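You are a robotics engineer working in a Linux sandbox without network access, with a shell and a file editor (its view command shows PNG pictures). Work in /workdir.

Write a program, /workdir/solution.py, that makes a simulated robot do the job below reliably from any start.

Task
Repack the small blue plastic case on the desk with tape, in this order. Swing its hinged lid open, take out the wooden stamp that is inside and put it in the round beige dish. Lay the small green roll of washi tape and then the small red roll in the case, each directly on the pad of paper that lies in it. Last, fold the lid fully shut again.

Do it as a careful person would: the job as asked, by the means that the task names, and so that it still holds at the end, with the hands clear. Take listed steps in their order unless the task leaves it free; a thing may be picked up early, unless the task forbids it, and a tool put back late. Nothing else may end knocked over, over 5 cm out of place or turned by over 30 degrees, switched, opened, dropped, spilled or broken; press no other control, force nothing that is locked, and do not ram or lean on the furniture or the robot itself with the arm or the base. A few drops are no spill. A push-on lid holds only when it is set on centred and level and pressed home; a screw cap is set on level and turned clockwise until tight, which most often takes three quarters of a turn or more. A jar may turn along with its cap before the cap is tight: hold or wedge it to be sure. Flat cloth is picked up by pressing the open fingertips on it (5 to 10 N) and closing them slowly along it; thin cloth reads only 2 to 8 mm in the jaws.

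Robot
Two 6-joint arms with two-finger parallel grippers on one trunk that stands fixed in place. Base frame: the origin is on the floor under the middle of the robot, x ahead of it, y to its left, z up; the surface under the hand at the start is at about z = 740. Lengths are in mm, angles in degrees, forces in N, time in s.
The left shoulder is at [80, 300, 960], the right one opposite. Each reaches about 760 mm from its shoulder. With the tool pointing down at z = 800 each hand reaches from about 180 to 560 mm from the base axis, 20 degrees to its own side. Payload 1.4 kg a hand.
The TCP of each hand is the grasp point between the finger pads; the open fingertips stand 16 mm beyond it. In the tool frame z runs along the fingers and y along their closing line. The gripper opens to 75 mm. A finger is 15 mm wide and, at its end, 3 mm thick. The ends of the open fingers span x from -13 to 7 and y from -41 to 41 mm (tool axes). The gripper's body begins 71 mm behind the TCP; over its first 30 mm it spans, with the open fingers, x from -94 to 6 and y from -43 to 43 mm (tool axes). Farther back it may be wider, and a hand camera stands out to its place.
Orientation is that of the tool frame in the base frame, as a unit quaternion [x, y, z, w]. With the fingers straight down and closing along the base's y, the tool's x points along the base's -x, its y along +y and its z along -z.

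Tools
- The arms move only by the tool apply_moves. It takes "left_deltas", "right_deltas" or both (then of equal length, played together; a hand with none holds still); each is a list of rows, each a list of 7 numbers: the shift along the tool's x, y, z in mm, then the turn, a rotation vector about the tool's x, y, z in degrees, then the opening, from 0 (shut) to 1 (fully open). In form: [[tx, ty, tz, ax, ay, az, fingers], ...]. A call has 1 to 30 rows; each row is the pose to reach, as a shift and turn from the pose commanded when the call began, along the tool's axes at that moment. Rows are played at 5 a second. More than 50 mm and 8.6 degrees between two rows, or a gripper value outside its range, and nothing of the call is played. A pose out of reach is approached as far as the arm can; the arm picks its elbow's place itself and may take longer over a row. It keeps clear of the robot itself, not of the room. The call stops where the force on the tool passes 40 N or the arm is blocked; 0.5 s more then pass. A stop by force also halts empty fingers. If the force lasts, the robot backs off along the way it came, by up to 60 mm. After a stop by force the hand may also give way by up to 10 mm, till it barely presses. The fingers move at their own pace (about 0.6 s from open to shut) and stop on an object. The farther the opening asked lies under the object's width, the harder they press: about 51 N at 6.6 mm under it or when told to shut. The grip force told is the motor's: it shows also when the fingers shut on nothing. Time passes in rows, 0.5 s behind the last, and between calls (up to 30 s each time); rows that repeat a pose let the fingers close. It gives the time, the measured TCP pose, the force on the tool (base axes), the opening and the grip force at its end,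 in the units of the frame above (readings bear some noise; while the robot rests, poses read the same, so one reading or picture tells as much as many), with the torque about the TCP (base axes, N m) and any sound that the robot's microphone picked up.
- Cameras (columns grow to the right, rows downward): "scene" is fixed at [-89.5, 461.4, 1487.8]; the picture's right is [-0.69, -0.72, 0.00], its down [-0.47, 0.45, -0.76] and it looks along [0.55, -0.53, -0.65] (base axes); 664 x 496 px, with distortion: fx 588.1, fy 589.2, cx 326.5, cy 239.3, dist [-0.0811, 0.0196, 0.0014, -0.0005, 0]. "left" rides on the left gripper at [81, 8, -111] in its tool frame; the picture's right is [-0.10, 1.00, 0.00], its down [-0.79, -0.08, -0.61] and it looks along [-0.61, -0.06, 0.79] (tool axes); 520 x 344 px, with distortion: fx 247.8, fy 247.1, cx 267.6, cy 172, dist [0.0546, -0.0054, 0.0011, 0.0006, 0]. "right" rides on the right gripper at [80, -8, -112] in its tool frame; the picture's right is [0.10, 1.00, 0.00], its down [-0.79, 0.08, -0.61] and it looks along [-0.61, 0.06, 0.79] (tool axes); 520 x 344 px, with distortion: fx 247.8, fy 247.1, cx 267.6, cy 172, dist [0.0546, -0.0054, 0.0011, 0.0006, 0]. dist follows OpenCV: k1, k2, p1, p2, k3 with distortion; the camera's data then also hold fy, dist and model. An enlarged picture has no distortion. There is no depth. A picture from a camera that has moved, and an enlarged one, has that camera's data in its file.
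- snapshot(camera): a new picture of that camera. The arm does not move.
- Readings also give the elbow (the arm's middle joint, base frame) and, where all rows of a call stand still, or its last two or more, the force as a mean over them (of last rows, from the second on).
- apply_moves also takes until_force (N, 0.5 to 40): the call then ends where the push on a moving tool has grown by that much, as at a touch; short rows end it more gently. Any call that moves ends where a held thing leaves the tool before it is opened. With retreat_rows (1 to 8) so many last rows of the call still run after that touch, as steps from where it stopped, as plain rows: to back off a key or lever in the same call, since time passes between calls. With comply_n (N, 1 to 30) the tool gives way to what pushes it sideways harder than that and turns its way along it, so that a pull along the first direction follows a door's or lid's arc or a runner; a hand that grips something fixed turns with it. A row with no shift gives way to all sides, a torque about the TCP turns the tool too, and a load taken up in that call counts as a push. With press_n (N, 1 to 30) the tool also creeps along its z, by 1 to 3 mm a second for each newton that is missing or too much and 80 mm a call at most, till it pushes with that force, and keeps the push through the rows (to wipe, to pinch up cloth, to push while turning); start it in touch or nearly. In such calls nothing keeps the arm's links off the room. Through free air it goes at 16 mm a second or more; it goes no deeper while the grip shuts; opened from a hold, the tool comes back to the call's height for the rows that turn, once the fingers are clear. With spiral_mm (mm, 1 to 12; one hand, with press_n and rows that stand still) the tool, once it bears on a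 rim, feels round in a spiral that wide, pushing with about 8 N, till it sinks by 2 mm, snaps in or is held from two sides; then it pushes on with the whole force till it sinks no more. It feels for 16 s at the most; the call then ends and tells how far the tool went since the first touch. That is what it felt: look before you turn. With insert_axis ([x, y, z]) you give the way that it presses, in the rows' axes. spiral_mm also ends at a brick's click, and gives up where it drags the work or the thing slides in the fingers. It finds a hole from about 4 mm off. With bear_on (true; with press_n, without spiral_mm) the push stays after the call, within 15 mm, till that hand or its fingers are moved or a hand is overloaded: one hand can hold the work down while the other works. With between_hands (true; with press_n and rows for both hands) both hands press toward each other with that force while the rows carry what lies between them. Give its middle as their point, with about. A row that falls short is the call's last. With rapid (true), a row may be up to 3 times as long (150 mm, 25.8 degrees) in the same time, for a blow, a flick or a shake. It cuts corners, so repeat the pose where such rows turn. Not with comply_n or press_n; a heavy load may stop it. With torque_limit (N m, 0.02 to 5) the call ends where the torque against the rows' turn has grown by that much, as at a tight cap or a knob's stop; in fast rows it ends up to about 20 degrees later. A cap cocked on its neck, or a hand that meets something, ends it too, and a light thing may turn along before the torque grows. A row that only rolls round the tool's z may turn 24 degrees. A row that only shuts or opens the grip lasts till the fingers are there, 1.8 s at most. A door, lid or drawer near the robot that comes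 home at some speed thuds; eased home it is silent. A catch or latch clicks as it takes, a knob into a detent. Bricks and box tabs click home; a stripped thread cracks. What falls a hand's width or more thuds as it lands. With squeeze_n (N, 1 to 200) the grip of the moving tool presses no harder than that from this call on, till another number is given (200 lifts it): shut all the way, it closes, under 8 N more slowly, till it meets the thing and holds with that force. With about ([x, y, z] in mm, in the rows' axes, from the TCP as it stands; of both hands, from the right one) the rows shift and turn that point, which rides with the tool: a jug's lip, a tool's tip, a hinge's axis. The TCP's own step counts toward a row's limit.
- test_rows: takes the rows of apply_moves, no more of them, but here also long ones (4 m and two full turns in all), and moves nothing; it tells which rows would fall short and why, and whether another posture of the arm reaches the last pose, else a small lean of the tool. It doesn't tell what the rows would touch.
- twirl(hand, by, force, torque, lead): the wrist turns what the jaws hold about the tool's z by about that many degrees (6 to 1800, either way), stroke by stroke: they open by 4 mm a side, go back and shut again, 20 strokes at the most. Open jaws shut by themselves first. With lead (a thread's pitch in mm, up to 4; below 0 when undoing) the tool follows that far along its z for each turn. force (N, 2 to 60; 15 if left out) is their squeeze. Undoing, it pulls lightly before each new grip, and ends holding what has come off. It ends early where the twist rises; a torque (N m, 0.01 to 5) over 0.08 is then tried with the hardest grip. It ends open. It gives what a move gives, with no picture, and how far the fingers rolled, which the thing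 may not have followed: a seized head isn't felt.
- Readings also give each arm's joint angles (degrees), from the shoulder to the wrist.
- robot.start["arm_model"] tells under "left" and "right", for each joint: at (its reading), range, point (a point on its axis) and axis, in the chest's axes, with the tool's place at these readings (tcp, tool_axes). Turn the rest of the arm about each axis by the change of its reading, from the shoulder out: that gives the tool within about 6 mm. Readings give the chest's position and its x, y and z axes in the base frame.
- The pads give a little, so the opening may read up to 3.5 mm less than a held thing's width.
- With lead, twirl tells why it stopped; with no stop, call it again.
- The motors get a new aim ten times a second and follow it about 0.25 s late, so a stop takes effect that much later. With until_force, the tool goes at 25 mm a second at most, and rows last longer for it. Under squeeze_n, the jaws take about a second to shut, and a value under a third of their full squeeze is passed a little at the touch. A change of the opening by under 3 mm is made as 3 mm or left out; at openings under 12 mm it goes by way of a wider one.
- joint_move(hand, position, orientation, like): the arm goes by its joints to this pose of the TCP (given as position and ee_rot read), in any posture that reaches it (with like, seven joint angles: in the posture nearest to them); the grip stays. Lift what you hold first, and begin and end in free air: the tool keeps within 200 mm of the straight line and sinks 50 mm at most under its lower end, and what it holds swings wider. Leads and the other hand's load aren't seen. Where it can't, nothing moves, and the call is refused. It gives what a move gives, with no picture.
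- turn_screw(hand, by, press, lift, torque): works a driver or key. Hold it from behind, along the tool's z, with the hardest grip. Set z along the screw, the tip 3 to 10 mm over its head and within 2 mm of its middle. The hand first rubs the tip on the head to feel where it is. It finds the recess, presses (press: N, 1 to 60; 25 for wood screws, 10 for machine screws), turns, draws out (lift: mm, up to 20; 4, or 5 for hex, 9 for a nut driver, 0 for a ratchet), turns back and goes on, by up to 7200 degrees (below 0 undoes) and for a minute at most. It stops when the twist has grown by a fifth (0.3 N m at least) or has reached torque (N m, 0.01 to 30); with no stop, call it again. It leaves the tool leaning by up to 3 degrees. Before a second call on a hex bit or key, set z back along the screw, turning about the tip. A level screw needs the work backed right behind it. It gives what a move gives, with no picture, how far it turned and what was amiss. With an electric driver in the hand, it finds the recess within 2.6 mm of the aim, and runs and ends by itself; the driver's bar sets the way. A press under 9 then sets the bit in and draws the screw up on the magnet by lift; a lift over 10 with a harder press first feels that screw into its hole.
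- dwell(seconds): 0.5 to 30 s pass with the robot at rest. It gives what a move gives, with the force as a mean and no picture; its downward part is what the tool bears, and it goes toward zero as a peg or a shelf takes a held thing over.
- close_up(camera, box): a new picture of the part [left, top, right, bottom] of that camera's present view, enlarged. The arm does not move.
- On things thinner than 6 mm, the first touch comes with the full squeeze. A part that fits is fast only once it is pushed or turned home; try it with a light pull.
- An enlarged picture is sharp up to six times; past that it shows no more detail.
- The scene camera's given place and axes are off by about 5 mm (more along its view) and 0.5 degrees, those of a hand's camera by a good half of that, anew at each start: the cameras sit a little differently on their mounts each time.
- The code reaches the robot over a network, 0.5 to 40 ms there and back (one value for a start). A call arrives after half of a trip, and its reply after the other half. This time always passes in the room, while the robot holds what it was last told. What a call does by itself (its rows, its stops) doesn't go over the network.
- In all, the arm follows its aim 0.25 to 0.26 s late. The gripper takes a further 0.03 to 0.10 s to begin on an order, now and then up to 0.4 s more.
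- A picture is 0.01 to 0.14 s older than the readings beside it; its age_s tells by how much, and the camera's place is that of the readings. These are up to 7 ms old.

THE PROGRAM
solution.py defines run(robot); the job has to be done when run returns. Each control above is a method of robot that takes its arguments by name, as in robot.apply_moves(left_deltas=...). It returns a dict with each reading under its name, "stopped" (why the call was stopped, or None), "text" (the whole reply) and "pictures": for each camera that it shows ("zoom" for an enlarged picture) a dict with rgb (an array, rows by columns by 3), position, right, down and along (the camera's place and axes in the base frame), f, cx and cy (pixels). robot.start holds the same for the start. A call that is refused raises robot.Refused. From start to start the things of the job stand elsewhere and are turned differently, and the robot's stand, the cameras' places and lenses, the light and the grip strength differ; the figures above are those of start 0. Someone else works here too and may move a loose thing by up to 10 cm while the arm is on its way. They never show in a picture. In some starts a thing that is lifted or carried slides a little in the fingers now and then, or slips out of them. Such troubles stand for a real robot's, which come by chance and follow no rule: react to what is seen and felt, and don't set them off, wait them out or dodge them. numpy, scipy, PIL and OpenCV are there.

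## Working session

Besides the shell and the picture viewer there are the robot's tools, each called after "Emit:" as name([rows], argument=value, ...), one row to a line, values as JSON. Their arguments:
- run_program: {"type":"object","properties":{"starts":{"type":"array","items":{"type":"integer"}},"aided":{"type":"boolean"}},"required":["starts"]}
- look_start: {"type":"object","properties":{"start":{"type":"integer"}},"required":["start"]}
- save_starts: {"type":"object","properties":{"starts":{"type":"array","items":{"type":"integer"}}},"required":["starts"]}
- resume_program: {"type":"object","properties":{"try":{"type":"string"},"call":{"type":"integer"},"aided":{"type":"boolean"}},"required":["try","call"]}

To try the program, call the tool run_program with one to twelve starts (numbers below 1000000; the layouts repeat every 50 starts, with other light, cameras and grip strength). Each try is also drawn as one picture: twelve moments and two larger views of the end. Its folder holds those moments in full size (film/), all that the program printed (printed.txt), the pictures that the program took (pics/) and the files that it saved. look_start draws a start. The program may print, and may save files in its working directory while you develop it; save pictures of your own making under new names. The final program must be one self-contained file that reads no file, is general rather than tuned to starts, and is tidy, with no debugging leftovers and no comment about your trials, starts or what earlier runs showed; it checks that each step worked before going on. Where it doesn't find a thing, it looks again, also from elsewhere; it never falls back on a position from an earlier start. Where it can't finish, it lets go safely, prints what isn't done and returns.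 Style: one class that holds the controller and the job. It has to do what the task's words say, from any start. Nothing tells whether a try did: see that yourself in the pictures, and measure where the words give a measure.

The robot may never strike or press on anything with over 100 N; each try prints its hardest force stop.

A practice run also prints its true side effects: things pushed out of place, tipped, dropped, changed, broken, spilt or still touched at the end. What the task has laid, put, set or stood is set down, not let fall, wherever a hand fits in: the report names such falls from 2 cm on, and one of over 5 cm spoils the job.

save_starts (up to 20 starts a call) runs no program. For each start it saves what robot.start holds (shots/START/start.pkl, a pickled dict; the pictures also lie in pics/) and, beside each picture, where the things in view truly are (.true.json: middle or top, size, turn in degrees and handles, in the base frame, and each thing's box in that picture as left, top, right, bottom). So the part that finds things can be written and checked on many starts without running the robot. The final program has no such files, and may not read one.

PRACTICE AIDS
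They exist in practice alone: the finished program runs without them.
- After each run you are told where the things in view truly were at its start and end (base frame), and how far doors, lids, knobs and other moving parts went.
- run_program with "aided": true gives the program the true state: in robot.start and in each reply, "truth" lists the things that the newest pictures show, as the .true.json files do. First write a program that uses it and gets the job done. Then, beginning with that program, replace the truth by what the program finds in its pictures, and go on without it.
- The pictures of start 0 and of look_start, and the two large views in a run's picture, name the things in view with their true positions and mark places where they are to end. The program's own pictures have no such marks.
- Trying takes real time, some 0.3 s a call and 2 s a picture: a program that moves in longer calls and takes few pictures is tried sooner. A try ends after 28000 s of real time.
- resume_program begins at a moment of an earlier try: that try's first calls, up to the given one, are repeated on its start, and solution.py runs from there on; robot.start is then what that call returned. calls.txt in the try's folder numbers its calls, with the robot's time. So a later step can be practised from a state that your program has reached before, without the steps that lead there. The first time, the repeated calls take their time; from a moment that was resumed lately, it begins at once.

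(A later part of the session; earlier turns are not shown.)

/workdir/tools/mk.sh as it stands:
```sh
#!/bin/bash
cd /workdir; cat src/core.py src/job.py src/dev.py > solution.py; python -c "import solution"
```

```bash
cd /workdir && sed -n 1,300p src/job.py
```

```text
    # --------------------------------------------------------------------------------------------------- getting around

    @staticmethod
    def hand_outline(width, roll):
        """Points in the tool frame: over the jaws with the space between them, and over the rest of hand and wrist."""
        def filled(*parts):
            return np.vstack([(part + (part[:, None] - part) * share).reshape(-1, 3)
                              for part in parts for share in (0.125, 0.25, 0.375, 0.5)])

        finger = np.array([[-5, 3, 16], [6, 3, 16], [0, 32, -58], [-86, 32, -58]]) + [0, width / 2, 0]
        body = block((-94, 6), (-43, 43), (-71, -101))
        wrist = block((-97, 35), (-32, 32), (-134, -200)) @ turn(z=-roll).T + [-43.5, 0, 0]
        camera = np.array([[x, y, z] for x, z in ((98, -98), (64, -124), (114, -119), (80, -145)) for y in (-30, 30)])
        return filled(np.vstack([finger, finger * [1, -1, 1]])), filled(body, wrist, camera)

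    def gaps(self, aim, roll):
        """How far a hand at this aim and wrist roll keeps from the lid, and from each other thing in its way."""
        def distance(beyond):
            return np.linalg.norm(np.maximum(beyond, 0), axis=1) + np.minimum(beyond.max(1), 0)

        def gap(spots, low, high):
            return distance(np.maximum(np.subtract(low, spots), spots - high)).min()

        jaws, others = self.hand_outline(aim.width, roll)
        points = (np.vstack([TCP, jaws, others]) - aim.point) @ aim.axes.T + aim.at
        case = self.belief("case")
        body = (points - case[:3]) @ turn(z=case[3])
        lid = (body - HINGE) @ turn(y=case[5]) + HINGE

        # The hands come from the front and from above, so the lid also bars all that is behind or under it.
        under, over = (56, 300) if self.lid_is_up() else (-99, 60)
        gaps = [gap(lid, (-78, -80, under), (70, 80, over)), points[:, 0].min() - STAND]

        # Below the case's rim, all of the jaws have to keep to the TCP's side of its wall.
        outside = distance(np.abs(body[:, :2]) - [69, 79])
        across = np.where(np.arange(len(points)) <= len(jaws), outside * np.sign(outside[0]), np.abs(outside))
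        gaps.append(distance(np.c_[across - 1, body[:, 2] - 56]).min())
        for name in self.known & {"dish", *ROLLS} - self.handled:
            (radius, _, height), near = SHAPES[name].max(0), points - self.belief(name)[:3]
            if np.hypot(*near[0, :2]) > radius - 3:
                gaps.append(distance(np.c_[np.hypot(*near.T[:2]) - radius, near[:, 2] - height]).min())
        return gaps + [gap(points - self.anchor[:3], low, high) for low, high in CLUTTER.values()]

    def approach(self, hand, spot, pitches, width, headings, shorts, like=None, least=BRUSH):
        """The aim in easy reach that leaves most room, on one of these headings and so far short of a spot.

        The later pitches count only while the earlier ones leave little room. It keeps near an aim that it is like.
        """
        shoulder = self.chest[0] + self.chest[1] @ self.robot.start["arm_model"][hand]["point"][0]
        bearing = np.degrees(np.arctan2(spot[1] - shoulder[1], spot[0] - shoulder[0]))
        options = []
        for pitch in pitches:
            for heading, short in product(headings, shorts):
                aim = Aim(spot - turn(z=heading) @ [short, 0, 0], facing(heading, pitch), width, TCP)
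                if like and np.linalg.norm(turn_between(like.axes, aim.axes)) > 25:
                    continue
                angles, leeway = self.posture(hand, aim)
                room = min(self.gaps(aim, angles[5]))
                if room > least and leeway > 0:
                    detour = 0.03 * abs(heading - bearing) + 0.05 * short
                    options.append((min(room, 22) + 3 * min(room, 0) + 2 * min(leeway, 8) - detour, room, aim))
            if any(room > 9 for _, room, _ in options):
                break
        if not options:
            raise RuntimeError("there is no room to reach in")
        return max(options, key=lambda option: option[0])[2]

    @staticmethod
    def above(aim, back, up):
        """An aim drawn back along the fingers and raised."""
        return aim._replace(at=aim.at - back * aim.axes[:, 2] + [0, 0, up])

    def holds(self, hand):
        return self.held is not None and self.held.hand == hand and abs(self.now[hand + "_width"] - self.held.girth) < 5

    def travel(self, hand, aim):
        """Go to an aim at a safe height and by a lane in front of the lid. Empty jaws open once they are clear."""
        at, axes = self.where(hand, TCP)
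        end, width = aim.at - aim.axes @ aim.point, 0 if self.holds(hand) else aim.width or OPEN
        clear = CLEAR + (max(np.linalg.norm(self.held.foot) - 24, 0) if self.holds(hand) else 0)
        level, lane = max(clear, end[2]), max(self.belief("case")[0] - 40, NEAR)
        path = [Aim([*at[:2], max(at[2], clear)], axes, None, TCP)]
        if abs(at[1] - end[1]) > 60 or np.linalg.norm(turn_between(axes, aim.axes)) > 30:
            path += [Aim([np.clip(at[0], NEAR, lane), at[1], max(at[2], level)], axes, None, TCP),
                     Aim([np.clip(end[0], NEAR, lane), end[1], level], aim.axes, width, TCP)]
        path += [Aim([*end[:2], level], aim.axes, width, TCP), Aim(end, aim.axes, width, TCP)]
        self.go(**{hand: path}, step=25, rest=2)

    def park(self, hand):
        """Take a hand out of the way, to its own side of the case."""
        x, y, z = self.anchor[:3] + [-70, 265 * SIDE[hand], 170]
        self.travel(hand, Aim(np.array([max(x, NEAR), y, z]), facing(0, 12)))

    # ------------------------------------------------------------------------------------------- the case and its catch

    @staticmethod
    def clamp(*stages):
        """Paths on which the inner pads of both hands' lower fingers act as one wide gripper.

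        A stage: the middle between the pads, heading, pitch, gap to the case, squeeze and lift (N a hand).
        """
        paths = {hand: [] for hand in HANDS}
        for middle, yaw, pitch, gap, squeeze, lift in stages:
            for hand, side in SIDE.items():
                spin = turn(z=yaw)
                axes = spin @ turn(y=-pitch) @ turn(x=-45 * side) @ facing(0, 5)
                paths[hand].append(Aim(middle + spin @ [0, side * (80 + gap), 0], axes, OPEN,
                                       TIP + [0, side * OPEN / 2, 0], spin @ [0, -side * squeeze, lift]))
        return paths

    def measure_case(self):
        """Look at the case with both hands from where they are, or with every camera. Whether both hands saw it."""
        for _ in range(2):
            places = [self.belief("case") for hand in HANDS if self.see(hand, "case")]
            if len(places) < 2 or apart(*places) < 12:
                break
            for hand in HANDS:
                self.doubt(hand, [1.5] * 6)
        if not places and not self.spy("case"):
            raise RuntimeError("the case is not to be seen")
        return len(places) == 2

    def take_case(self, grip, pitch):
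        """Bring both hands beside the case, measure it and clamp it at this point of its own frame."""
        for _ in range(4):
            middle, yaw = self.on_case(grip), self.belief("case")[3]
            aloof = turn(z=yaw) @ ([0, 0, 20] if self.case_stands() else [-30, 0, 55])
            self.go(**self.clamp((middle + aloof, yaw, 0, 45, 0, 0)), rest=2)
            if self.measure_case() and np.linalg.norm(self.on_case(grip) - middle) < 20:
                break
        middle, yaw = self.on_case(grip), self.belief("case")[3]
        self.go(**self.clamp((middle + [0, 0, 15], yaw, pitch, 14, 0, 0), (middle, yaw, pitch, 9, 0, 0)), step=15)
        self.settle(*HANDS)
        self.go(**self.clamp((middle, yaw, pitch, 0, 0, 0)), step=4, rest=0)
        self.go(**self.clamp((middle, yaw, pitch, 0, SQUEEZE, 0)), step=10)
        return middle, yaw

    def carry_case(self, stages):
        """Move the clamped case through stages of middle, heading, pitch and lift; it swivels between the pads."""
        self.move(**self.clamp(*[(at, yaw, pitch, 0, SQUEEZE, lift) for at, yaw, pitch, lift in stages]), step=7)

    def leave_case(self, middle, yaw, pitch, away):
        stages = [(middle + [0, 0, 3], yaw, pitch, 0, 0, 0), (middle + [0, 0, 12], yaw, pitch, 15, 0, 0),
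                  (middle + away, yaw, 0, 45, 0, 0)]
        for _ in range(3):
            if self.move(**self.clamp(*stages), step=12, rest=2):
                break

    def stand_case(self):
        """Lift the case by its front end, so that it swivels about its rear edge, and stand it on its back."""
        middle, yaw = self.take_case([-44, 0, 24], 8)
        if self.home is None:
            self.home = self.belief("case")
        spot, spin = np.array([max(self.anchor[0] - 70, NEAR - 10), middle[1], DESK + 115]), turn(z=yaw)
        self.carry_case([(middle + spin @ [-6, 0, 46], yaw, 5, 0.7), (middle + spin @ [-16, 0, 81], yaw, 0, 0.7),
                         (spot + [-15, 0, 20], 0, -8, 1.3), (spot + [-15, 0, 3], 0, -10, 0), (spot, 0, -10, -1)])
        self.leave_case(spot, 0, -10, [0, 0, 20])
        self.adopt("case", [spot[0] - 94, spot[1], DESK, 0, 90, 0])
        self.measure_case()

    def pry(self, foot, push):
        """Press one fingertip on the standing case's top and spread the other against the lid's tab."""
        hand = self.choose_hand()
        side, width = SIDE[hand], 47 - foot

        def aim(height, spread=0, force=(0, 0, 0), place=foot):
            spin = turn(z=self.belief("case")[3])
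            axes = spin @ turn(y=-np.degrees(3.6 / (width + 3))) @ facing(-90 * side, 0)
            return Aim(self.on_case([-70 - height, 0, place]), axes, width + spread,
                       TIP - [0, side * ((width + spread) / 2 + 3), 0], spin @ force)

        beside = Aim(self.on_case([-125, 110 * side, 30]), facing(-90 * side, 30))
        self.go(**{hand: [beside, aim(45, 40, place=5)]}, rest=2)
        self.see(hand, "case")
        self.go(**{hand: aim(16)}, step=15, rest=2)
        self.see(hand, "case")
        self.go(**{hand: aim(11)}, step=15)
        self.settle(hand, within=1.3)
        self.go(**{hand: aim(0)}, step=4, rest=0)

        jacobian = self.chain(hand, self.joints[hand])[2][:3]
        give = 1000 * jacobian @ (jacobian / STIFFNESS).T
        hardest = min(PRESS + 3, PRESS_REACH / np.linalg.norm(give @ [push / 25, 0, -1]))
        if self.move(**{hand: [aim(0, 0, [0, 0, -12]), aim(0, 0, [push / 2, 0, -20])]}, step=12, rest=2):
            force = [push, 0, -min(hardest, 20 * PRESS / max(self.now[hand + "_force"][2], 10))]
            for spread in (0, 3, 6, 9, 12):
                if not self.move(**{hand: aim(0, spread, force)}):
                    break

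        spread = self.width[hand] - width
        self.move(**{hand: [aim(0, spread), aim(15, spread), aim(45, 40, place=5)]}, step=15, rest=2)
        self.doubt("case", [3, 3, 0, 2])
        self.see(hand, "case")
        self.go(**{hand: beside._replace(at=self.on_case([-125, 140 * side, 30]))})

    def lay_case(self):
        """Carry the standing case back to its place, land its rear edge and lower it about that edge."""
        middle, yaw = self.take_case([-44, 0, 36], -10)
        place = self.home.copy()
        place[0] = np.clip(FAR, place[0] - 30, place[0] - 5)
        stages = [(middle + [0, 0, 18], yaw, -10, 1.3)]
        for x, z, pitch, lift in ((28, 130, 25, 1.3), (12, 120, 25, 0.5), (-12, 116, 22, 0), (-38, 108, 16, 0),
                                  (-60, 95, 8, 0), (-72, 78, 0, 0.3), (-64, 55, 0, 0.6), (-41, 38, 0, 0)):
            stages.append((self.on_case([x, 0, z], place), place[3], pitch, lift))
        self.carry_case(stages)
        self.leave_case(stages[-1][0], place[3], 0, turn(z=place[3]) @ [-30, 0, 45])
        self.adopt("case", [*place[:4], 0, self.belief("case")[5]])
        self.measure_case()

    def release_catch(self):
        """Go on from how the case is seen to lie, till it is flat on the desk with its lid off the catch."""
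        self.tilts = (0, 90)
        for _ in range(12):
            to_pry = self.lid_is_caught() and self.pries
            if self.case_stands() and to_pry:
                self.pry(*self.pries.pop(0))
            elif self.case_stands():
                self.lay_case()
            elif to_pry:
                self.stand_case()
            else:
                break
        if self.case_stands() or self.lid_is_caught():
            raise RuntimeError("the lid's catch does not let go")
        self.tilts = (0,)

    # ---------------------------------------------------------------------------------------------------------- the lid

    def choose_hand(self):
        """Give an empty hand, best the one on whose side the case lies, and take the other one out of its way."""
        hand, other = sorted(HANDS, key=lambda each: (self.holds(each), SIDE[each] * self.belief("case")[1] < 0))
        self.park(other)
        return hand

    def cage(self, hand, angle, width=30):
        """The aim with the lid's tab loosely between the open jaws, at this angle of the lid."""
        pose = np.r_[self.belief("case")[:5], angle]
        slope, lean, depth = (np.interp(angle, (20, 75, WIDE), values)
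                              for values in ((48, 55, 66), (5, 35, 40), (-76, -72, -69)))
        axes = turn(z=pose[3]) @ turn(y=slope - 90) @ facing(-90 * SIDE[hand], lean)
        return Aim(self.on_case([depth, 0, 57.5], pose, True), axes, width, TCP)

    def swing(self, hand, start, end):
        angles = np.linspace(start, end, int(abs(end - start) / 8) + 2)[1:]
        self.go(**{hand: [self.cage(hand, angle) for angle in angles]}, step=11)

    def over_lid(self, hand, width):
        """The aim from which a hand comes to the upright lid's edge."""
        return Aim(self.on_case([-30, 15 * SIDE[hand], 225]), facing(-40 * SIDE[hand], 20), width)

    def look_in(self, hand):
        """Look down on the case from in front of where its lid rises. Whether the lid is off the case's mouth."""
        side = SIDE[hand]
        for _ in range(3):
            case = self.belief("case")
            self.travel(hand, Aim(self.on_case([-55, 25 * side, 135]), facing(case[3] - 25 * side, 14)))
            if self.see(hand, "case") and apart(self.belief("case"), case) < 25:
                return self.colours(self.picture)[1]["case"][self.patch(hand, self.on_case(MOUTH))].mean() < 0.8
            self.spy("case")
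        raise RuntimeError("the case is not to be seen")

    def raise_lid(self, hand):
        """Lift the tab on one finger, swing the lid wide and leave it upright, where it stays."""
        axes, finger = self.cage(hand, 0).axes, TIP - [0, 25 * SIDE[hand], 0]
        self.go(**{hand: [Aim(self.on_case([-100, 40 * SIDE[hand], 115]), axes, 60),
                          Aim(self.on_case([-84, 0, 68]), axes, 60)]}, rest=2)
        self.see(hand, "case")
        if self.lid_is_caught():
            raise RuntimeError("the lid's catch has taken again")
        axes = self.cage(hand, 0).axes
        self.go(**{hand: Aim(self.on_case([-83, 0, 43]), axes, 50, finger)}, step=15)
        self.settle(hand)
        self.go(**{hand: [Aim(self.on_case([-70, 0, z]), axes, 50, finger) for z in (43, 70)]}, step=4, rest=0)
        self.go(**{hand: self.cage(hand, 22)}, step=8, rest=0)
        self.swing(hand, 22, WIDE)
        self.swing(hand, WIDE, UPRIGHT - 1)
        loose = self.cage(hand, UPRIGHT + 1, 56)
        self.go(**{hand: [loose, self.above(loose, 45, 0)]}, step=8)
        self.go(**{hand: self.over_lid(hand, OPEN)})
        self.adopt_lid(UPRIGHT)

    def open_lid(self):
        if not any(map(self.holds, HANDS)):
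            self.release_catch()
        hand = self.choose_hand()
        if not self.lid_is_up():
            self.raise_lid(hand)
        if not self.look_in(hand):
            self.adopt_lid(AJAR)
            raise RuntimeError("the lid did not stay up")
        self.park(hand)

    def lower_lid(self, hand):
        """Lead the lid down by its tab till it rests on the catch."""
        angle = self.belief("case")[5]
        loose = self.cage(hand, angle, 56)
        self.go(**{hand: [self.over_lid(hand, 56), self.above(loose, 45, 0)]})
        self.go(**{hand: loose}, step=8)
        self.go(**{hand: self.cage(hand, angle)})
```

```bash
cd /workdir && sed -n 300,577p src/job.py; cat src/tail.py; cat src/dev.py
```

```text
        self.go(**{hand: self.cage(hand, angle)})
        self.swing(hand, angle, 14)
        low = self.cage(hand, 6, 38)
        self.go(**{hand: [low, self.above(low, 35, 0)]}, step=6)
        self.adopt_lid(AJAR)

    def fold_lid(self):
        """Bring the lid down on its catch, unless it is seen to be down. Gives the hand that is then over it."""
        hand = self.choose_hand()
        self.doubt("case", [2, 2, 0, 1, 0, 3 * self.lid_is_up()])
        if self.look_in(hand):
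            self.lower_lid(hand)
            if self.look_in(hand):
                self.adopt_lid(UPRIGHT)
                raise RuntimeError("the lid did not come down")
        elif self.lid_is_up():
            self.adopt_lid(AJAR)
        return hand

    def press_lid(self, hand):
        """Press on the lid's front, harder by steps, till the catch clicks."""
        def aim(height, force=0.0):
            return Aim(self.on_case([-56, 0, height]), facing(self.belief("case")[3] - 25 * SIDE[hand], 10), 20,
                       force=np.array([0, 0, -force]))

        self.go(**{hand: aim(95)}, rest=2)
        self.see(hand, "case")
        self.go(**{hand: aim(62)}, step=6, rest=0)
        for force in (6, 11, 16, 21, 25):
            if not self.move(**{hand: aim(60, force)}, step=12, rest=2) or "click" in self.now["text"]:
                break
        self.move(**{hand: [aim(62), aim(90)]}, step=15)

    def shut_lid(self):
        self.press_lid(self.fold_lid())
        self.go(**self.clamp((self.on_case([-74, 0, 85]), self.belief("case")[3], 0, 45, 0, 0)), rest=2)
        if not self.measure_case() or not self.lid_is_caught():
            raise RuntimeError("the lid's catch has not taken")

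    # ---------------------------------------------------------------------------------------------- the stamp and rolls

    def watch(self, hand, spot, height=95, pitch=20):
        """Turn a hand's camera on a spot of the desk."""
        headings, shorts = np.arange(-60, 61, 15), (15, 40, 80, 130, 200, 280)
        self.travel(hand, self.approach(hand, np.r_[spot[:2], DESK + height], [pitch], OPEN, headings, shorts))

    def sight(self, hand, name):
        """Measure a thing from close by; where it isn't as believed, search the desk for it from several places."""
        vantages = list(VANTAGES)
        if name == "stamp" and name not in self.known | self.handled:
            self.adopt(name, [*self.on_case([30, 0, PAD]), 0, 0])
        elif name not in self.known:
            self.spy(name)
        for _ in range(2 * len(VANTAGES) + 3):
            if name in self.known:
                believed = self.belief(name)
                if self.in_case(name):
                    self.look_in(hand)
                else:
                    self.watch(hand, believed)
                if not self.see(hand, name):
                    self.known.discard(name)
                elif apart(self.belief(name), believed) < 40:
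                    return
            elif vantages:
                x, y, pitch = vantages.pop(0)
                self.watch(hand, self.anchor[:2] + [x, y * SIDE[hand]], 170, pitch)
                if not self.see(hand, name) and not self.spy(name) and name == "stamp":
                    self.look_in(hand)
                    self.see(hand, name)
        raise RuntimeError(f"the {NAMES[name]} is not to be seen")

    def is_still_there(self, hand, name):
        """Whether a new picture shows a thing where it was believed to be."""
        believed = self.belief(name)
        return self.see(hand, name) and apart(self.belief(name), believed) <= 15

    def grasp(self, hand, name, like=None):
        """The aim at which the open jaws stand round a thing; the stamp is best taken along its yaw."""
        pose, corners = self.belief(name), np.vstack(self.solids(name, self.state))
        if name in ROLLS:
            width, headings = (60, np.arange(-30, 51, 10)) if self.in_case(name) else (70, np.arange(-90, 101, 10))
            return self.approach(hand, pose[:3] + [0, 0, 18], PITCHES, width, headings, [5], like)
        spot = pose[:3] + [0, 0, 0.8 * np.ptp(corners[:, 2])]
        headings = (pose[3] + [0, 180, -90, 90] + 180) % 360 - 180
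        pitches = PITCHES[::-1] if self.is_tipped(name) else PITCHES
        for least, heading in product((-3, BRUSH), headings[np.abs(headings) < 105]):
            width = min(np.ptp(corners @ turn(z=heading)[:, 1]) + 20, 66)
            with suppress(RuntimeError):
                return self.approach(hand, spot, pitches, width, [heading], [4], like, least)
        raise RuntimeError("there is no room to take the stamp")

    def lid_bars(self, hand, name):
        """Whether the upright lid leaves too little room to take a roll from the desk."""
        if name not in ROLLS or self.in_case(name) or not self.lid_is_up():
            return False
        with suppress(RuntimeError):
            aim = self.grasp(hand, name)
            return self.gaps(aim, self.posture(hand, aim)[0][5])[0] < 7
        return True

    def pick(self, hand, name):
        """Grip a thing and note how it lies in the hand. If nothing hides it, it is seen again on the way down."""
        if name == "stamp" or not self.in_case(name):
            self.sight(hand, name)
        if self.lid_bars(hand, name):
            self.park(self.fold_lid())
            self.sight(hand, name)
        in_view = name not in self.handled if name == "stamp" else not self.in_case(name)
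        aim = self.grasp(hand, name)
        self.travel(hand, self.above(aim, 25, 45 if self.in_case(name) else 15))
        for back, up in ((12, 18), (0, 12)):
            if in_view and not self.is_still_there(hand, name):
                raise RuntimeError(f"the {NAMES[name]} is no longer where it was")
            aim = self.grasp(hand, name, aim)
            self.go(**{hand: self.above(aim, back, up)}, step=12, rest=2)
        self.settle(hand)
        self.go(**{hand: aim}, step=5)
        self.grip(hand, 0, squeeze_n=GRIP)
        self.handled.add(name)
        (at, axes), girth = self.where(hand, TCP), self.now[hand + "_width"]
        corners = np.vstack(self.solids(name, self.state))
        if not -6 < girth - np.ptp(corners @ aim.axes[:, 1]) < 3:
            self.grip(hand, aim.width)
            raise RuntimeError(f"the jaws missed the {NAMES[name]}")
        self.held = Held(hand, girth, (self.belief(name)[:3] - at) @ axes * [1, 0, 1], (corners - at) @ axes, aim,
                         round(np.degrees(np.arccos(-aim.axes[2, 2]))), 0.55 * np.ptp(corners[:, 2]))

    def place_on_pad(self, name):
        """Where a roll is to lie: in its own berth, or farther from the other roll if that lies too near."""
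        spot, other = self.on_case(BERTHS[name]), ROLLS[1 - ROLLS.index(name)]
        if self.in_case(other):
            away = (spot - self.belief(other)[:3]) * [1, 1, 0]
            spot += away * max(0.0, 57 / np.linalg.norm(away) - 1)
        return spot

    def berth(self, hand, name):
        """The aim at which the held thing rests in its place."""
        if name == "stamp":
            spot, width, headings = self.belief("dish")[:3] + [0, 0, 5], self.held.girth + 12, np.arange(-60, 61, 10)
        else:
            spot, width, headings = self.place_on_pad(name), 56, self.belief("case")[3] + np.arange(-10, 31, 10)
        aim = self.approach(hand, spot + [0, 0, 19], [self.held.pitch], width, headings, [5])
        return aim._replace(at=spot - aim.axes @ self.held.foot)

    def put(self, hand, aim):
        """Set the held thing down at an aim and take the hand back to where it came from.

        A touch too high up calls for a new look. If it recurs, the thing has slid in the jaws and is resting.
        """
        if not self.holds(hand):
            raise RuntimeError("the jaws have lost what they held")
        back = Aim(*self.where(hand, TCP), None, TCP)
        self.go(**{hand: self.above(aim, 0, 20)._replace(width=None)}, step=12)
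        self.settle(hand, tries=2)
        for height, push in ((12, 0), (6, 0), (0, 1.0)):
            lower = self.above(aim, 0, height)._replace(width=None, force=np.array([0, 0, -push]))
            self.go(**{hand: lower}, step=4, rest=2)
            if self.where(hand, aim.point)[0][2] - lower.at[2] > 6:
                break
        if self.where(hand, aim.point)[0][2] - aim.at[2] > self.held.slack:
            self.held = self.held._replace(slack=self.held.slack + 5)
            raise RuntimeError("something is in the way of setting down")
        self.held = None
        self.grip(hand, aim.width)
        self.go(**{hand: self.above(aim, 5, 25)}, step=8, rest=0)
        self.go(**{hand: back}, step=20)

    def turn_stamp(self, hand):
        """Stand the held stamp on the pad on its far edge, so far over that it settles on its next face."""
        spot, yaw = self.on_case([-16, 26, PAD]), self.belief("case")[3] - 93
        aim = self.approach(hand, spot + [0, 0, 55], OVER, self.held.girth + 14, [yaw], [0])
        self.travel(hand, Aim(spot + [0, 0, 85], facing(yaw, 20), None, TCP))
        self.put(hand, aim._replace(at=spot - [0, 0, (self.held.corners @ aim.axes[2]).min()]))
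        self.adopt("stamp", [*spot, yaw, 0])

    def is_stowed(self, hand, name):
        """Look whether the stamp's wood or edges show in the smooth dish, or a roll lies in its place on the pad."""
        if name == "stamp":
            self.sight(hand, "dish")
            maps, dish = self.colours(self.picture)[0], self.belief("dish")[:3]
            inner, whole = (self.patch(hand, dish + corners) for corners in (prism(36, 36, 36, (35,)), SHAPES["dish"]))
            tint = maps["hue"][inner] - np.median(maps["hue"][whole & ~inner])
            edges = np.hypot(*np.gradient(np.log(gaussian_filter(maps["light"], 1.2) + 0.02)))[inner]
            return (np.abs(tint - 17) < 9).mean() > 0.12 or (edges * np.sqrt(inner.sum()) > 5.2).mean() > 0.12
        self.look_in(hand)
        return self.see_in_case(hand, name) and apart(self.belief(name), self.place_on_pad(name)) < 12

    def stow(self, hand, name):
        """Take the stamp to the dish or a roll to the pad."""
        if not self.holds(hand):
            self.held = None
            if name in self.handled and self.is_stowed(hand, name):
                self.park(hand)
                return
            if name == "stamp" and name not in self.handled:
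                self.sight(hand, "dish")
            self.pick(hand, name)
        for _ in range(5):
            if self.is_tipped(name):
                self.turn_stamp(hand)
                self.pick(hand, name)
        if not self.lid_is_up():
            self.open_lid()
        self.travel(hand, self.above(self.berth(hand, name), 15, 55))
        if not self.is_still_there(hand, "dish" if name == "stamp" else "case"):
            if name == "stamp":
                self.sight(hand, "dish")
            else:
                self.look_in(hand)
            self.travel(hand, self.above(self.berth(hand, name), 15, 55))
        self.put(hand, self.berth(hand, name))
        if not self.is_stowed(hand, name):
            raise RuntimeError(f"the {NAMES[name]} does not lie in its place")
        self.park(hand)

    # ---------------------------------------------------------------------------------------------------------- the job

    def survey(self):
        """Find the case; each hand's looks at it from two sides also tell how far that arm is off its readings."""
        headings = [25, 50]
        while not self.spy("case"):
            if not headings:
                raise RuntimeError("the case is not to be seen")
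            heading = headings.pop(0)
            self.go(**{hand: Aim(self.where(hand, TCP)[0], facing(-heading * side, 15), OPEN, TCP)
                       for hand, side in SIDE.items()}, rest=2)
        self.anchor = self.belief("case")
        for name in ("dish", *ROLLS):
            self.spy(name)
        for hand, side in SIDE.items():
            yaw = self.belief("case")[3]
            for at, axes in (([-105, 55 * side, 120], facing(yaw - 15 * side, 25)),
                             ([-70, 125 * side, 110], turn(z=yaw) @ turn(x=-45 * side) @ facing(0, 5))):
                self.go(**{hand: Aim(self.on_case(at), axes, OPEN)}, rest=2)
                self.see(hand, "case")
        self.anchor = self.belief("case")

    def back_off(self):
        """Raise the hands that are low, with their jaws as they are."""
        for hand in HANDS:
            at, axes = self.where(hand, TCP)
            self.move(**{hand: Aim([*at[:2], max(at[2], CLEAR)], axes, None, TCP)}, step=12, rest=2)

    def withdraw(self):
        """Put what is still in a hand back where it was taken, and take the hands out of the way."""
        for hand in HANDS:
            if self.holds(hand):
                self.travel(hand, self.above(self.held.source, 15, 55))
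                self.put(hand, self.held.source)
            if self.anchor is not None:
                self.park(hand)

    def attempt(self, words, step):
        """Try a step again after each setback, going on from what is then seen and felt."""
        for _ in range(TRIES):
            try:
                step()
                return True
            except (RuntimeError, ValueError, cv2.error) as setback:
                print(f"Trying to {words}: {setback}")
                with suppress(RuntimeError):
                    self.back_off()
        return False

    def run(self):
        steps = [("find the case", self.survey),
                 ("open the lid", self.open_lid),
                 ("put the stamp in the dish", lambda: self.stow("left", "stamp")),
                 ("lay the green roll in the case", lambda: self.stow("right", "green")),
                 ("lay the red roll in the case", lambda: self.stow("right", "red")),
                 ("shut the lid", self.shut_lid)]
        while steps and self.attempt(*steps[0]):
            del steps[0]
        undone = [words for words, _ in steps]
        if not self.attempt("clear the hands", self.withdraw):
            undone.append("clear the hands")
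        print("Not done: " + "; ".join(undone) if undone else "The case is repacked and shut.")


def run(robot):
    Repacker(robot).run()

import copy as _cp, pickle as _pk, os as _os, traceback as _tb
np.set_printoptions(precision=1, suppress=True, linewidth=220)
class Spy:
    def __init__(s, robot): s.r = robot; s.start = robot.start; s.Refused = getattr(robot, 'Refused', Exception); s.log = [('start', {}, robot.start)]; s.n = 0; s.truth = robot.start.get('truth', [])
    def __getattr__(s, name):
        f = getattr(s.r, name)
        def g(**kw):
            s.n += 1; rep = f(**kw); s.log.append((name, kw, rep))
            return rep
        return g
PEEK = False
def FITS(s): return ' '.join(s.merits)
def say(*a): print(*a, file=open('out.txt', 'a'))
TRUE = dict(case='project case', dish='sorting dish', green='washi tape', red='washi tape', stamp='rubber stamp')
class Dev(Repacker):
    def __init__(s, robot): s.pairs = []; s.events = []; s.depth = 0; super().__init__(Spy(robot))
    def true(s, name):
        for _, _, rep in s.robot.log[::-1]:
            L = [t for t in rep.get('truth', []) if t['name'].endswith(name)]
            if L: return L
        return []
    def truth(s, name):
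        b = s.belief(name)
        if name == 'case':
            t = s.true('case lid')
            if not t: return ''
            t = t[0]; return f"dpiv {s.on_case(HINGE) - t['pivot']} dtab {s.on_case([-76, 0, 58], lid=True) - t['handles'][0]} lid {t['now']}"
        T = sorted(s.true(TRUE[name]), key=lambda t: np.linalg.norm(b[:2] - t['centre'][:2]))
        return f"d {b[:3] - [*T[0]['centre'][:2], T[0]['foot_top_z'][0]]} yaw {T[0]['yaw']} tilt {T[0]['tilt']}" if T else ''
    def play(s, rows, **o):
        ok = super().play(rows, **o); r = s.now
        extra = [l for l in r['text'].split('\n') if not l.split(':')[0].startswith(('left', 'right', 'chest', 't', 'stops so')) or l.startswith('the ')]
        for h in rows[0]:
            g = '' if s.goal[h] is None else s.where(h, np.zeros(3))[0] - s.chain(h, s.goal[h])[0]
            defl = np.linalg.norm(s.chain(h, s.sent[h])[0] - s.chain(h, s.joints[h])[0])
            say(f"  #{s.robot.n} {r['t']} {h[0]} tcp", s.where(h, TCP)[0], 'err', g, f'defl {defl:.0f} F', r[h + '_force'], 'w', r[h + '_width'], r[h + '_grip_force'], *([] if ok else ['STOP']), *['!!' + e for e in extra])
        return ok
    def snap(s, name): s.picture = super().snap(name); return s.picture
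    def track(s, *a): r = super().track(*a); s.merits.append(f'{r[0]:.0f}/{r[1]:.0f}'); return r
    def search(s, *a): s.found = super().search(*a); return s.found
    def see(s, cam, name):
        s.merits = []; ok = super().see(cam, name); p = s.picture; sc = 1.5
        im = cv2.resize(p['rgb'][:, :, ::-1].clip(0, 255).astype(np.uint8), None, fx=sc, fy=sc, interpolation=cv2.INTER_CUBIC); c = s.camera(cam, p, s.state)
        for so in s.solids(name, s.state):
            for a in s.silhouette(c, so, [])[1]: cv2.circle(im, tuple(((a + .5) * sc).astype(int)), 1, (255, 0, 255), -1)
        for q in s.match(cam, p, s.colours(p)[0], name, s.state, 2):
            for a in q[2]: cv2.circle(im, tuple(((a + .5) * sc).astype(int)), 1, (0, 255, 255), -1)
        cv2.imwrite(f'v{s.robot.n:03d}_{cam}_{name}.jpg', im)
        say(f'#{s.robot.n} see {cam[0]} {name}', 'ok' if ok else 'FAIL', f'{s.found[1]:.2f}>{s.agreement(name, s.view(cam, p), s.state):.2f} [{FITS(s)}]', s.belief(name), s.truth(name))
        return ok
    def spy(s, name):
        ok = super().spy(name); say(f'#{s.robot.n} spy {name}', 'ok' if ok else 'FAIL', f'{s.found[1]:.2f}', s.belief(name), s.truth(name)); return ok
    def see_in_case(s, cam, name):
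        ok = super().see_in_case(cam, name); say(f'#{s.robot.n} in_case {name}', 'ok' if ok else 'FAIL', s.belief(name), 'off berth', s.belief(name)[:2] - s.place_on_pad(name)[:2], s.truth(name)); return ok
    def peek(s, tag):
        s.robot.snapshot(camera='scene'); s.robot.snapshot(camera='left') if not s.true_now('case lid') else None
        t = s.true('case lid')[0]; p = np.array(t['pivot']); v = np.array(t['handles'][0]) - p
        say(f"  PEEK {tag} piv {p} tilt+lid {np.degrees(np.arctan2(v[2], -v[0])):.0f} lid {t['now']}")
    def true_now(s, name): return [t for t in s.robot.log[-1][2].get('truth', []) if t['name'].endswith(name)]
    def carry_case(s, stages):
        if not PEEK: return super().carry_case(stages)
        for st in stages: super().carry_case([st]); s.peek(np.array(st[0]))
    def save(s): _pk.dump(s.robot.log, open('log.pkl', 'wb')); _pk.dump(s.events, open('events.pkl', 'wb'))
def print(*a, _p=print, **k): _p(*a, **k) if k else (_p(*a), say('>>>', *a))
def _traced(name):
    def f(s, *a, **k):
        say('==', name, *[x for x in a if isinstance(x, (str, int, float))]); return getattr(Repacker, name)(s, *a, **k)
    return f
for _n in 'stand_case pry lay_case raise_lid lower_lid press_lid pick put turn_stamp stow withdraw sight shut_lid back_off'.split():
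    if hasattr(Repacker, _n): setattr(Dev, _n, _traced(_n))
def _logged(name):
    inner = getattr(Dev, name)
    def f(s, *a, **k):
        if not s.depth: s.events.append((name, a, k, s.robot.n, _cp.deepcopy((s.joints, s.sent, s.width))))
        s.depth += 1
        try: return inner(s, *a, **k)
        finally: s.depth -= 1
    return f
for _n in 'see spy adopt doubt see_in_case'.split(): setattr(Dev, _n, _logged(_n))
def run(robot):
    d = Dev(robot)
    try: d.run()
    except Exception: say(_tb.format_exc()[-700:])
    finally: d.save()
```

```bash
cd /workdir && mkdir -p keep/src_081 && cp src/*.py keep/src_081/ && tools/mk.sh && wc -l solution.py
```

```text
1519 solution.py
```

Emit:
run_program(starts=[1045,1061,1082,1091,1094,1044], aided=true)

```text
start 1045: the program ran to its end; ended at 346 s after 183 calls; force stops 0; side effects: none; picture: runs/082_start1045/film.png
truly, at the start (base frame, mm): autumn leaves project case lid middle [409.0, 20.0, 798.0], turned to -0.0 degrees (shut 0.0, open 170.0); rubber stamp middle [410.0, 20.0, 771.0], turned -180.0 degrees; sorting dish middle [322.0, 326.0, 758.0], turned 156.0 degrees; washi tape middle [462.0, -209.0, 747.0], turned 126.0 degrees; paper pad middle [410.0, 20.0, 750.0], turned -90.0 degrees; washi tape middle [519.0, -344.0, 747.0], turned 71.0 degrees; sequin packet middle [486.0, 435.0, 875.0], turned 179.0 degrees; sequin packet middle [482.0, 437.0, 846.0], turned 180.0 degrees; class card middle [350.0, -380.0, 741.0], turned -180.0 degrees; sequin packet middle [486.0, 436.0, 817.0], turned 178.0 degrees; basket middle [485.0, 440.0, 802.0], turned -90.0 degrees; sequin packet middle [481.0, 443.0, 788.0], turned -179.0 degrees; sequin packet middle [482.0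, 439.0, 759.0], turned -178.0 degrees; stapler arm middle [585.0, 289.0, 781.0], turned to -0.0 degrees (shut 0.0, open 9.0); stapler middle [585.0, 290.0, 756.0], turned -100.0 degrees; coloured pencil middle [598.0, 164.0, 910.0], turned -176.0 degrees
truly, at the end (base frame, mm): autumn leaves project case lid middle [404.0, 19.0, 801.0], turned to 2.6 degrees (shut 0.0, open 170.0); rubber stamp middle [320.0, 327.0, 760.0], turned -131.0 degrees; sorting dish middle [323.0, 326.0, 758.0], turned 156.0 degrees; washi tape middle [390.0, 40.0, 763.0], turned 133.0 degrees; paper pad middle [415.0, 18.0, 750.0], turned -92.0 degrees; washi tape middle [590.0, -314.0, 747.0], turned 72.0 degrees; sequin packet middle [484.0, 432.0, 875.0], turned 179.0 degrees; sequin packet middle [479.0, 434.0, 846.0], turned 180.0 degrees; sequin packet middle [484.0, 433.0, 817.0], turned 178.0 degrees; class card middle [350.0, -380.0, 741.0], turned -180.0 degrees; basket middle [482.0, 437.0, 802.0], turned -90.0 degrees; sequin packet middle [479.0, 441.0, 788.0], turned -179.0 degrees; sequin packet middle [479.0, 437.0, 759.0], turned -178.0 degrees; coloured pencil middle [598.0, 164.0, 910.0], turned -176.0 degrees; stapler arm middle [585.0, 289.0, 781.0], turned to -0.0 degrees (shut 0.0, open 9.0); coloured pencil middle [596.0, 148.0, 910.0], turned -117.0 degrees
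truly, parts that move: autumn leaves project case lid turns from 0 (shut) to 170 (open) degrees: -0 at the start, -0 to 106.6 on the way, 2.6 at the end; stapler arm turns from 0 (shut) to 9 (open) degrees: -0 at the start, -0 to -0 on the way, -0 at the end
Trying to put the stamp in the dish: stopped in row 5 (left hand): the held thing left the tool; the commanded pose is now the measured one
Trying to lay the red roll in the case: the red roll is no longer where it was
Trying to lay the red roll in the case: there is no room to reach in
Trying to lay the red roll in the case: there is no room to reach in
Trying to lay the red roll in the case: there is no room to reach in
Trying to lay the red roll in the case: there is no room to reach in
Trying to lay the red roll in the case: there is no room to reach in
Trying to lay the red roll in the case: there is no room to reach in
Trying to lay the red roll in the case: there is no room to reach in
Not done: lay the red roll in the case; shut the lid

start 1061: the program ran to its end; ended at 377 s after 198 calls; force stops 0; side effects: none; picture: runs/082_start1061/film.png
truly, at the start (base frame, mm): autumn leaves project case lid middle [459.0, 20.0, 798.0], turned to -0.0 degrees (shut 0.0, open 170.0); rubber stamp middle [460.0, 20.0, 771.0], turned -180.0 degrees; sorting dish middle [439.0, 201.0, 758.0], turned -173.0 degrees; washi tape middle [420.0, -260.0, 747.0], turned 124.0 degrees; paper pad middle [460.0, 20.0, 750.0], turned -90.0 degrees; washi tape middle [564.0, -263.0, 747.0], turned 62.0 degrees; class card middle [400.0, -380.0, 741.0], turned -180.0 degrees; sequin packet middle [536.0, 435.0, 875.0], turned 179.0 degrees; sequin packet middle [532.0, 437.0, 846.0], turned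 180.0 degrees; sequin packet middle [536.0, 436.0, 817.0], turned 178.0 degrees; basket middle [535.0, 440.0, 802.0], turned -90.0 degrees; sequin packet middle [531.0, 443.0, 788.0], turned -179.0 degrees; sequin packet middle [532.0, 439.0, 759.0], turned -178.0 degrees; stapler arm middle [635.0, 289.0, 781.0], turned to -0.0 degrees (shut 0.0, open 9.0); stapler middle [635.0, 290.0, 756.0], turned -100.0 degrees; coloured pencil middle [648.0, 164.0, 910.0], turned -176.0 degrees
truly, at the end (base frame, mm): autumn leaves project case lid middle [454.0, 22.0, 798.0], turned to -0.0 degrees (shut 0.0, open 170.0); rubber stamp middle [439.0, 203.0, 760.0], turned 169.0 degrees; sorting dish middle [440.0, 201.0, 758.0], turned -172.0 degrees; washi tape middle [442.0, 45.0, 763.0], turned 130.0 degrees; paper pad middle [465.0, 22.0, 750.0], turned -93.0 degrees; washi tape middle [477.0, 0.0, 763.0], turned 54.0 degrees; sequin packet middle [536.0, 435.0, 875.0], turned 179.0 degrees; sequin packet middle [532.0, 437.0, 846.0], turned 180.0 degrees; class card middle [400.0, -380.0, 741.0], turned -180.0 degrees; sequin packet middle [536.0, 436.0, 817.0], turned 178.0 degrees; basket middle [535.0, 440.0, 802.0], turned -90.0 degrees; sequin packet middle [531.0, 443.0, 788.0], turned -179.0 degrees; sequin packet middle [532.0, 439.0, 759.0], turned -178.0 degrees; stapler arm middle [635.0, 289.0, 781.0], turned to -0.0 degrees (shut 0.0, open 9.0); coloured pencil middle [648.0, 164.0, 910.0], turned -176.0 degrees; gel pen middle [655.0, -159.0, 979.0], turned -31.0 degrees
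truly, parts that move: autumn leaves project case lid turns from 0 (shut) to 170 (open) degrees: -0 at the start, -0 to 105.9 on the way, -0 at the end; stapler arm turns from 0 (shut) to 9 (open) degrees: -0 at the start, -0 to -0 on the way, -0 at the end
Trying to put the stamp in the dish: stopped in row 7 (left hand): the held thing left the tool; the commanded pose is now the measured one
Trying to lay the green roll in the case: stopped in row 5 (right hand): the held thing left the tool; the commanded pose is now the measured one
The case is repacked and shut.

start 1082: the program ran to its end; ended at 320 s after 161 calls; force stops 0; side effects: none; picture: runs/082_start1082/film.png
truly, at the start (base frame, mm): autumn leaves project case lid middle [459.0, 70.0, 798.0], turned to -0.0 degrees (shut 0.0, open 170.0); rubber stamp middle [460.0, 70.0, 771.0], turned -180.0 degrees; sorting dish middle [386.0, 374.0, 758.0], turned -3.0 degrees; washi tape middle [381.0, -151.0, 747.0], turned -48.0 degrees; paper pad middle [460.0, 70.0, 750.0], turned -90.0 degrees; washi tape middle [481.0, -243.0, 747.0], turned 5.0 degrees; class card middle [400.0, -330.0, 741.0], turned -180.0 degrees; sequin packet middle [536.0, 485.0, 875.0], turned 179.0 degrees; sequin packet middle [532.0, 487.0, 846.0], turned 180.0 degrees; sequin packet middle [536.0, 486.0, 817.0], turned 178.0 degrees; basket middle [535.0, 490.0, 802.0], turned -90.0 degrees; sequin packet middle [531.0, 493.0, 788.0], turned -179.0 degrees; stapler arm middle [635.0, 339.0, 781.0], turned to -0.0 degrees (shut 0.0, open 9.0); sequin packet middle [532.0, 489.0, 759.0], turned -178.0 degrees; coloured pencil middle [648.0, 214.0, 910.0], turned -176.0 degrees; coloured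 pencil middle [646.0, 198.0, 910.0], turned -117.0 degrees
truly, at the end (base frame, mm): autumn leaves project case lid middle [453.0, 76.0, 798.0], turned to -0.0 degrees (shut 0.0, open 170.0); rubber stamp middle [385.0, 376.0, 760.0], turned -167.0 degrees; sorting dish middle [388.0, 375.0, 758.0], turned -4.0 degrees; washi tape middle [435.0, 96.0, 763.0], turned -57.0 degrees; paper pad middle [463.0, 78.0, 750.0], turned -88.0 degrees; washi tape middle [477.0, 55.0, 763.0], turned -15.0 degrees; sequin packet middle [536.0, 485.0, 875.0], turned 179.0 degrees; class card middle [400.0, -330.0, 741.0], turned -180.0 degrees; sequin packet middle [532.0, 487.0, 846.0], turned 180.0 degrees; sequin packet middle [536.0, 486.0, 817.0], turned 178.0 degrees; basket middle [535.0, 490.0, 802.0], turned -90.0 degrees; sequin packet middle [531.0, 493.0, 788.0], turned -179.0 degrees; sequin packet middle [532.0, 489.0, 759.0], turned -178.0 degrees; gel pen middle [655.0, -109.0, 979.0], turned -31.0 degrees; gel pen middle [670.0, -218.0, 1006.0], turned 180.0 degrees; gel pen middle [667.0, -140.0, 1006.0], turned -177.0 degrees
truly, parts that move: autumn leaves project case lid turns from 0 (shut) to 170 (open) degrees: -0 at the start, -0 to 106.1 on the way, -0 at the end; stapler arm turns from 0 (shut) to 9 (open) degrees: -0 at the start, -0 to -0 on the way, -0 at the end
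The case is repacked and shut.

start 1091: the program ran to its end; ended at 331 s after 163 calls; force stops 0; side effects: none; picture: runs/082_start1091/film.png
truly, at the start (base frame, mm): autumn leaves project case lid middle [459.0, 20.0, 798.0], turned to -0.0 degrees (shut 0.0, open 170.0); rubber stamp middle [460.0, 20.0, 771.0], turned -180.0 degrees; sorting dish middle [415.0, 199.0, 758.0], turned -22.0 degrees; washi tape middle [533.0, -242.0, 747.0], turned -91.0 degrees; paper pad middle [460.0, 20.0, 750.0], turned -90.0 degrees; washi tape middle [552.0, -133.0, 747.0], turned 153.0 degrees; class card middle [400.0, -380.0, 741.0], turned -180.0 degrees; sequin packet middle [536.0, 435.0, 875.0], turned 179.0 degrees; sequin packet middle [532.0, 437.0, 846.0], turned 180.0 degrees; sequin packet middle [536.0, 436.0, 817.0], turned 178.0 degrees; basket middle [535.0, 440.0, 802.0], turned -90.0 degrees; sequin packet middle [531.0, 443.0, 788.0], turned -179.0 degrees; sequin packet middle [532.0, 439.0, 759.0], turned -178.0 degrees; stapler arm middle [635.0, 289.0, 781.0], turned to -0.0 degrees (shut 0.0, open 9.0); stapler middle [635.0, 290.0, 756.0], turned -100.0 degrees; coloured pencil middle [648.0, 164.0, 910.0], turned -176.0 degrees
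truly, at the end (base frame, mm): autumn leaves project case lid middle [451.0, 20.0, 798.0], turned to -0.0 degrees (shut 0.0, open 170.0); rubber stamp middle [418.0, 201.0, 760.0], turned 161.0 degrees; sorting dish middle [415.0, 200.0, 758.0], turned -21.0 degrees; washi tape middle [434.0, 41.0, 763.0], turned -90.0 degrees; paper pad middle [463.0, 20.0, 750.0], turned -92.0 degrees; washi tape middle [474.0, -4.0, 763.0], turned 101.0 degrees; sequin packet middle [536.0, 435.0, 875.0], turned 179.0 degrees; sequin packet middle [532.0, 437.0, 846.0], turned 180.0 degrees; class card middle [400.0, -380.0, 741.0], turned -180.0 degrees; sequin packet middle [536.0, 436.0, 817.0], turned 178.0 degrees; basket middle [535.0, 440.0, 802.0], turned -90.0 degrees; sequin packet middle [531.0, 443.0, 788.0], turned -179.0 degrees; sequin packet middle [532.0, 439.0, 759.0], turned -178.0 degrees; coloured pencil middle [648.0, 164.0, 910.0], turned -176.0 degrees; gel pen middle [655.0, -159.0, 979.0], turned -31.0 degrees; stapler arm middle [635.0, 289.0, 781.0], turned to -0.0 degrees (shut 0.0, open 9.0)
truly, parts that move: autumn leaves project case lid turns from 0 (shut) to 170 (open) degrees: -0 at the start, -0 to 105 on the way, -0 at the end; stapler arm turns from 0 (shut) to 9 (open) degrees: -0 at the start, -0 to -0 on the way, -0 at the end
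The case is repacked and shut.

start 1094: the program ran to its end; ended at 333 s after 177 calls; force stops 0; side effects: none; picture: runs/082_start1094/film.png
truly, at the start (base frame, mm): autumn leaves project case lid middle [409.0, -30.0, 798.0], turned to -0.0 degrees (shut 0.0, open 170.0); rubber stamp middle [410.0, -30.0, 771.0], turned -180.0 degrees; sorting dish middle [313.0, 161.0, 758.0], turned 160.0 degrees; washi tape middle [304.0, -230.0, 747.0], turned 174.0 degrees; paper pad middle [410.0, -30.0, 750.0], turned -90.0 degrees; washi tape middle [506.0, -253.0, 747.0], turned 69.0 degrees; sequin packet middle [486.0, 385.0, 875.0], turned 179.0 degrees; sequin packet middle [482.0, 387.0, 846.0], turned 180.0 degrees; sequin packet middle [486.0, 386.0, 817.0], turned 178.0 degrees; basket middle [485.0, 390.0, 802.0], turned -90.0 degrees; sequin packet middle [481.0, 393.0, 788.0], turned -179.0 degrees; sequin packet middle [482.0, 389.0, 759.0], turned -178.0 degrees; class card middle [350.0, -430.0, 741.0], turned -180.0 degrees; stapler arm middle [585.0, 239.0, 781.0], turned to -0.0 degrees (shut 0.0, open 9.0); stapler middle [585.0, 240.0, 756.0], turned -100.0 degrees; gel pen middle [605.0, -209.0, 979.0], turned -31.0 degrees
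truly, at the end (base frame, mm): autumn leaves project case lid middle [401.0, -30.0, 798.0], turned to -0.0 degrees (shut 0.0, open 170.0); rubber stamp middle [311.0, 162.0, 760.0], turned 131.0 degrees; sorting dish middle [316.0, 159.0, 758.0], turned 160.0 degrees; washi tape middle [385.0, -9.0, 763.0], turned 134.0 degrees; paper pad middle [412.0, -28.0, 750.0], turned -88.0 degrees; washi tape middle [425.0, -52.0, 763.0], turned 60.0 degrees; sequin packet middle [486.0, 385.0, 875.0], turned 179.0 degrees; sequin packet middle [482.0, 387.0, 846.0], turned 180.0 degrees; class card middle [350.0, -430.0, 741.0], turned -180.0 degrees; sequin packet middle [486.0, 386.0, 817.0], turned 178.0 degrees; basket middle [485.0, 390.0, 802.0], turned -90.0 degrees; sequin packet middle [481.0, 393.0, 788.0], turned -179.0 degrees; sequin packet middle [482.0, 389.0, 759.0], turned -178.0 degrees; gel pen middle [605.0, -209.0, 979.0], turned -31.0 degrees; coloured pencil middle [598.0, 114.0, 910.0], turned -176.0 degrees; stapler arm middle [585.0, 239.0, 781.0], turned to -0.0 degrees (shut 0.0, open 9.0)
truly, parts that move: autumn leaves project case lid turns from 0 (shut) to 170 (open) degrees: -0 at the start, -0 to 105.5 on the way, -0 at the end; stapler arm turns from 0 (shut) to 9 (open) degrees: -0 at the start, -0 to -0 on the way, -0 at the end
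The case is repacked and shut.

start 1044: the program ran to its end; ended at 334 s after 175 calls; force stops 0; side effects: none; picture: runs/082_start1044/film.png
truly, at the start (base frame, mm): autumn leaves project case lid middle [409.0, -30.0, 798.0], turned to -0.0 degrees (shut 0.0, open 170.0); rubber stamp middle [410.0, -30.0, 771.0], turned -180.0 degrees; sorting dish middle [313.0, 161.0, 758.0], turned 160.0 degrees; washi tape middle [304.0, -230.0, 747.0], turned 174.0 degrees; paper pad middle [410.0, -30.0, 750.0], turned -90.0 degrees; washi tape middle [506.0, -253.0, 747.0], turned 69.0 degrees; sequin packet middle [486.0, 385.0, 875.0], turned 179.0 degrees; sequin packet middle [482.0, 387.0, 846.0], turned 180.0 degrees; sequin packet middle [486.0, 386.0, 817.0], turned 178.0 degrees; basket middle [485.0, 390.0, 802.0], turned -90.0 degrees; sequin packet middle [481.0, 393.0, 788.0], turned -179.0 degrees; sequin packet middle [482.0, 389.0, 759.0], turned -178.0 degrees; class card middle [350.0, -430.0, 741.0], turned -180.0 degrees; stapler arm middle [585.0, 239.0, 781.0], turned to -0.0 degrees (shut 0.0, open 9.0); stapler middle [585.0, 240.0, 756.0], turned -100.0 degrees; gel pen middle [620.0, -318.0, 1006.0], turned 180.0 degrees
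truly, at the end (base frame, mm): autumn leaves project case lid middle [401.0, -31.0, 798.0], turned to -0.0 degrees (shut 0.0, open 170.0); rubber stamp middle [311.0, 163.0, 760.0], turned 131.0 degrees; sorting dish middle [314.0, 160.0, 758.0], turned 160.0 degrees; washi tape middle [387.0, -7.0, 763.0], turned 135.0 degrees; paper pad middle [413.0, -30.0, 750.0], turned -88.0 degrees; washi tape middle [425.0, -53.0, 763.0], turned 61.0 degrees; sequin packet middle [486.0, 385.0, 875.0], turned 179.0 degrees; sequin packet middle [482.0, 387.0, 846.0], turned 180.0 degrees; class card middle [350.0, -430.0, 741.0], turned -180.0 degrees; sequin packet middle [486.0, 386.0, 817.0], turned 178.0 degrees; basket middle [485.0, 390.0, 802.0], turned -90.0 degrees; sequin packet middle [481.0, 393.0, 788.0], turned -179.0 degrees; sequin packet middle [482.0, 389.0, 759.0], turned -178.0 degrees; gel pen middle [605.0, -209.0, 979.0], turned -31.0 degrees; gel pen middle [620.0, -318.0, 1006.0], turned 180.0 degrees; gel pen middle [617.0, -240.0, 1006.0], turned -177.0 degrees
truly, parts that move: autumn leaves project case lid turns from 0 (shut) to 170 (open) degrees: -0 at the start, -0 to 105.4 on the way, -0 at the end; stapler arm turns from 0 (shut) to 9 (open) degrees: -0 at the start, -0 to -0 on the way, -0 at the end
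The case is repacked and shut.
```

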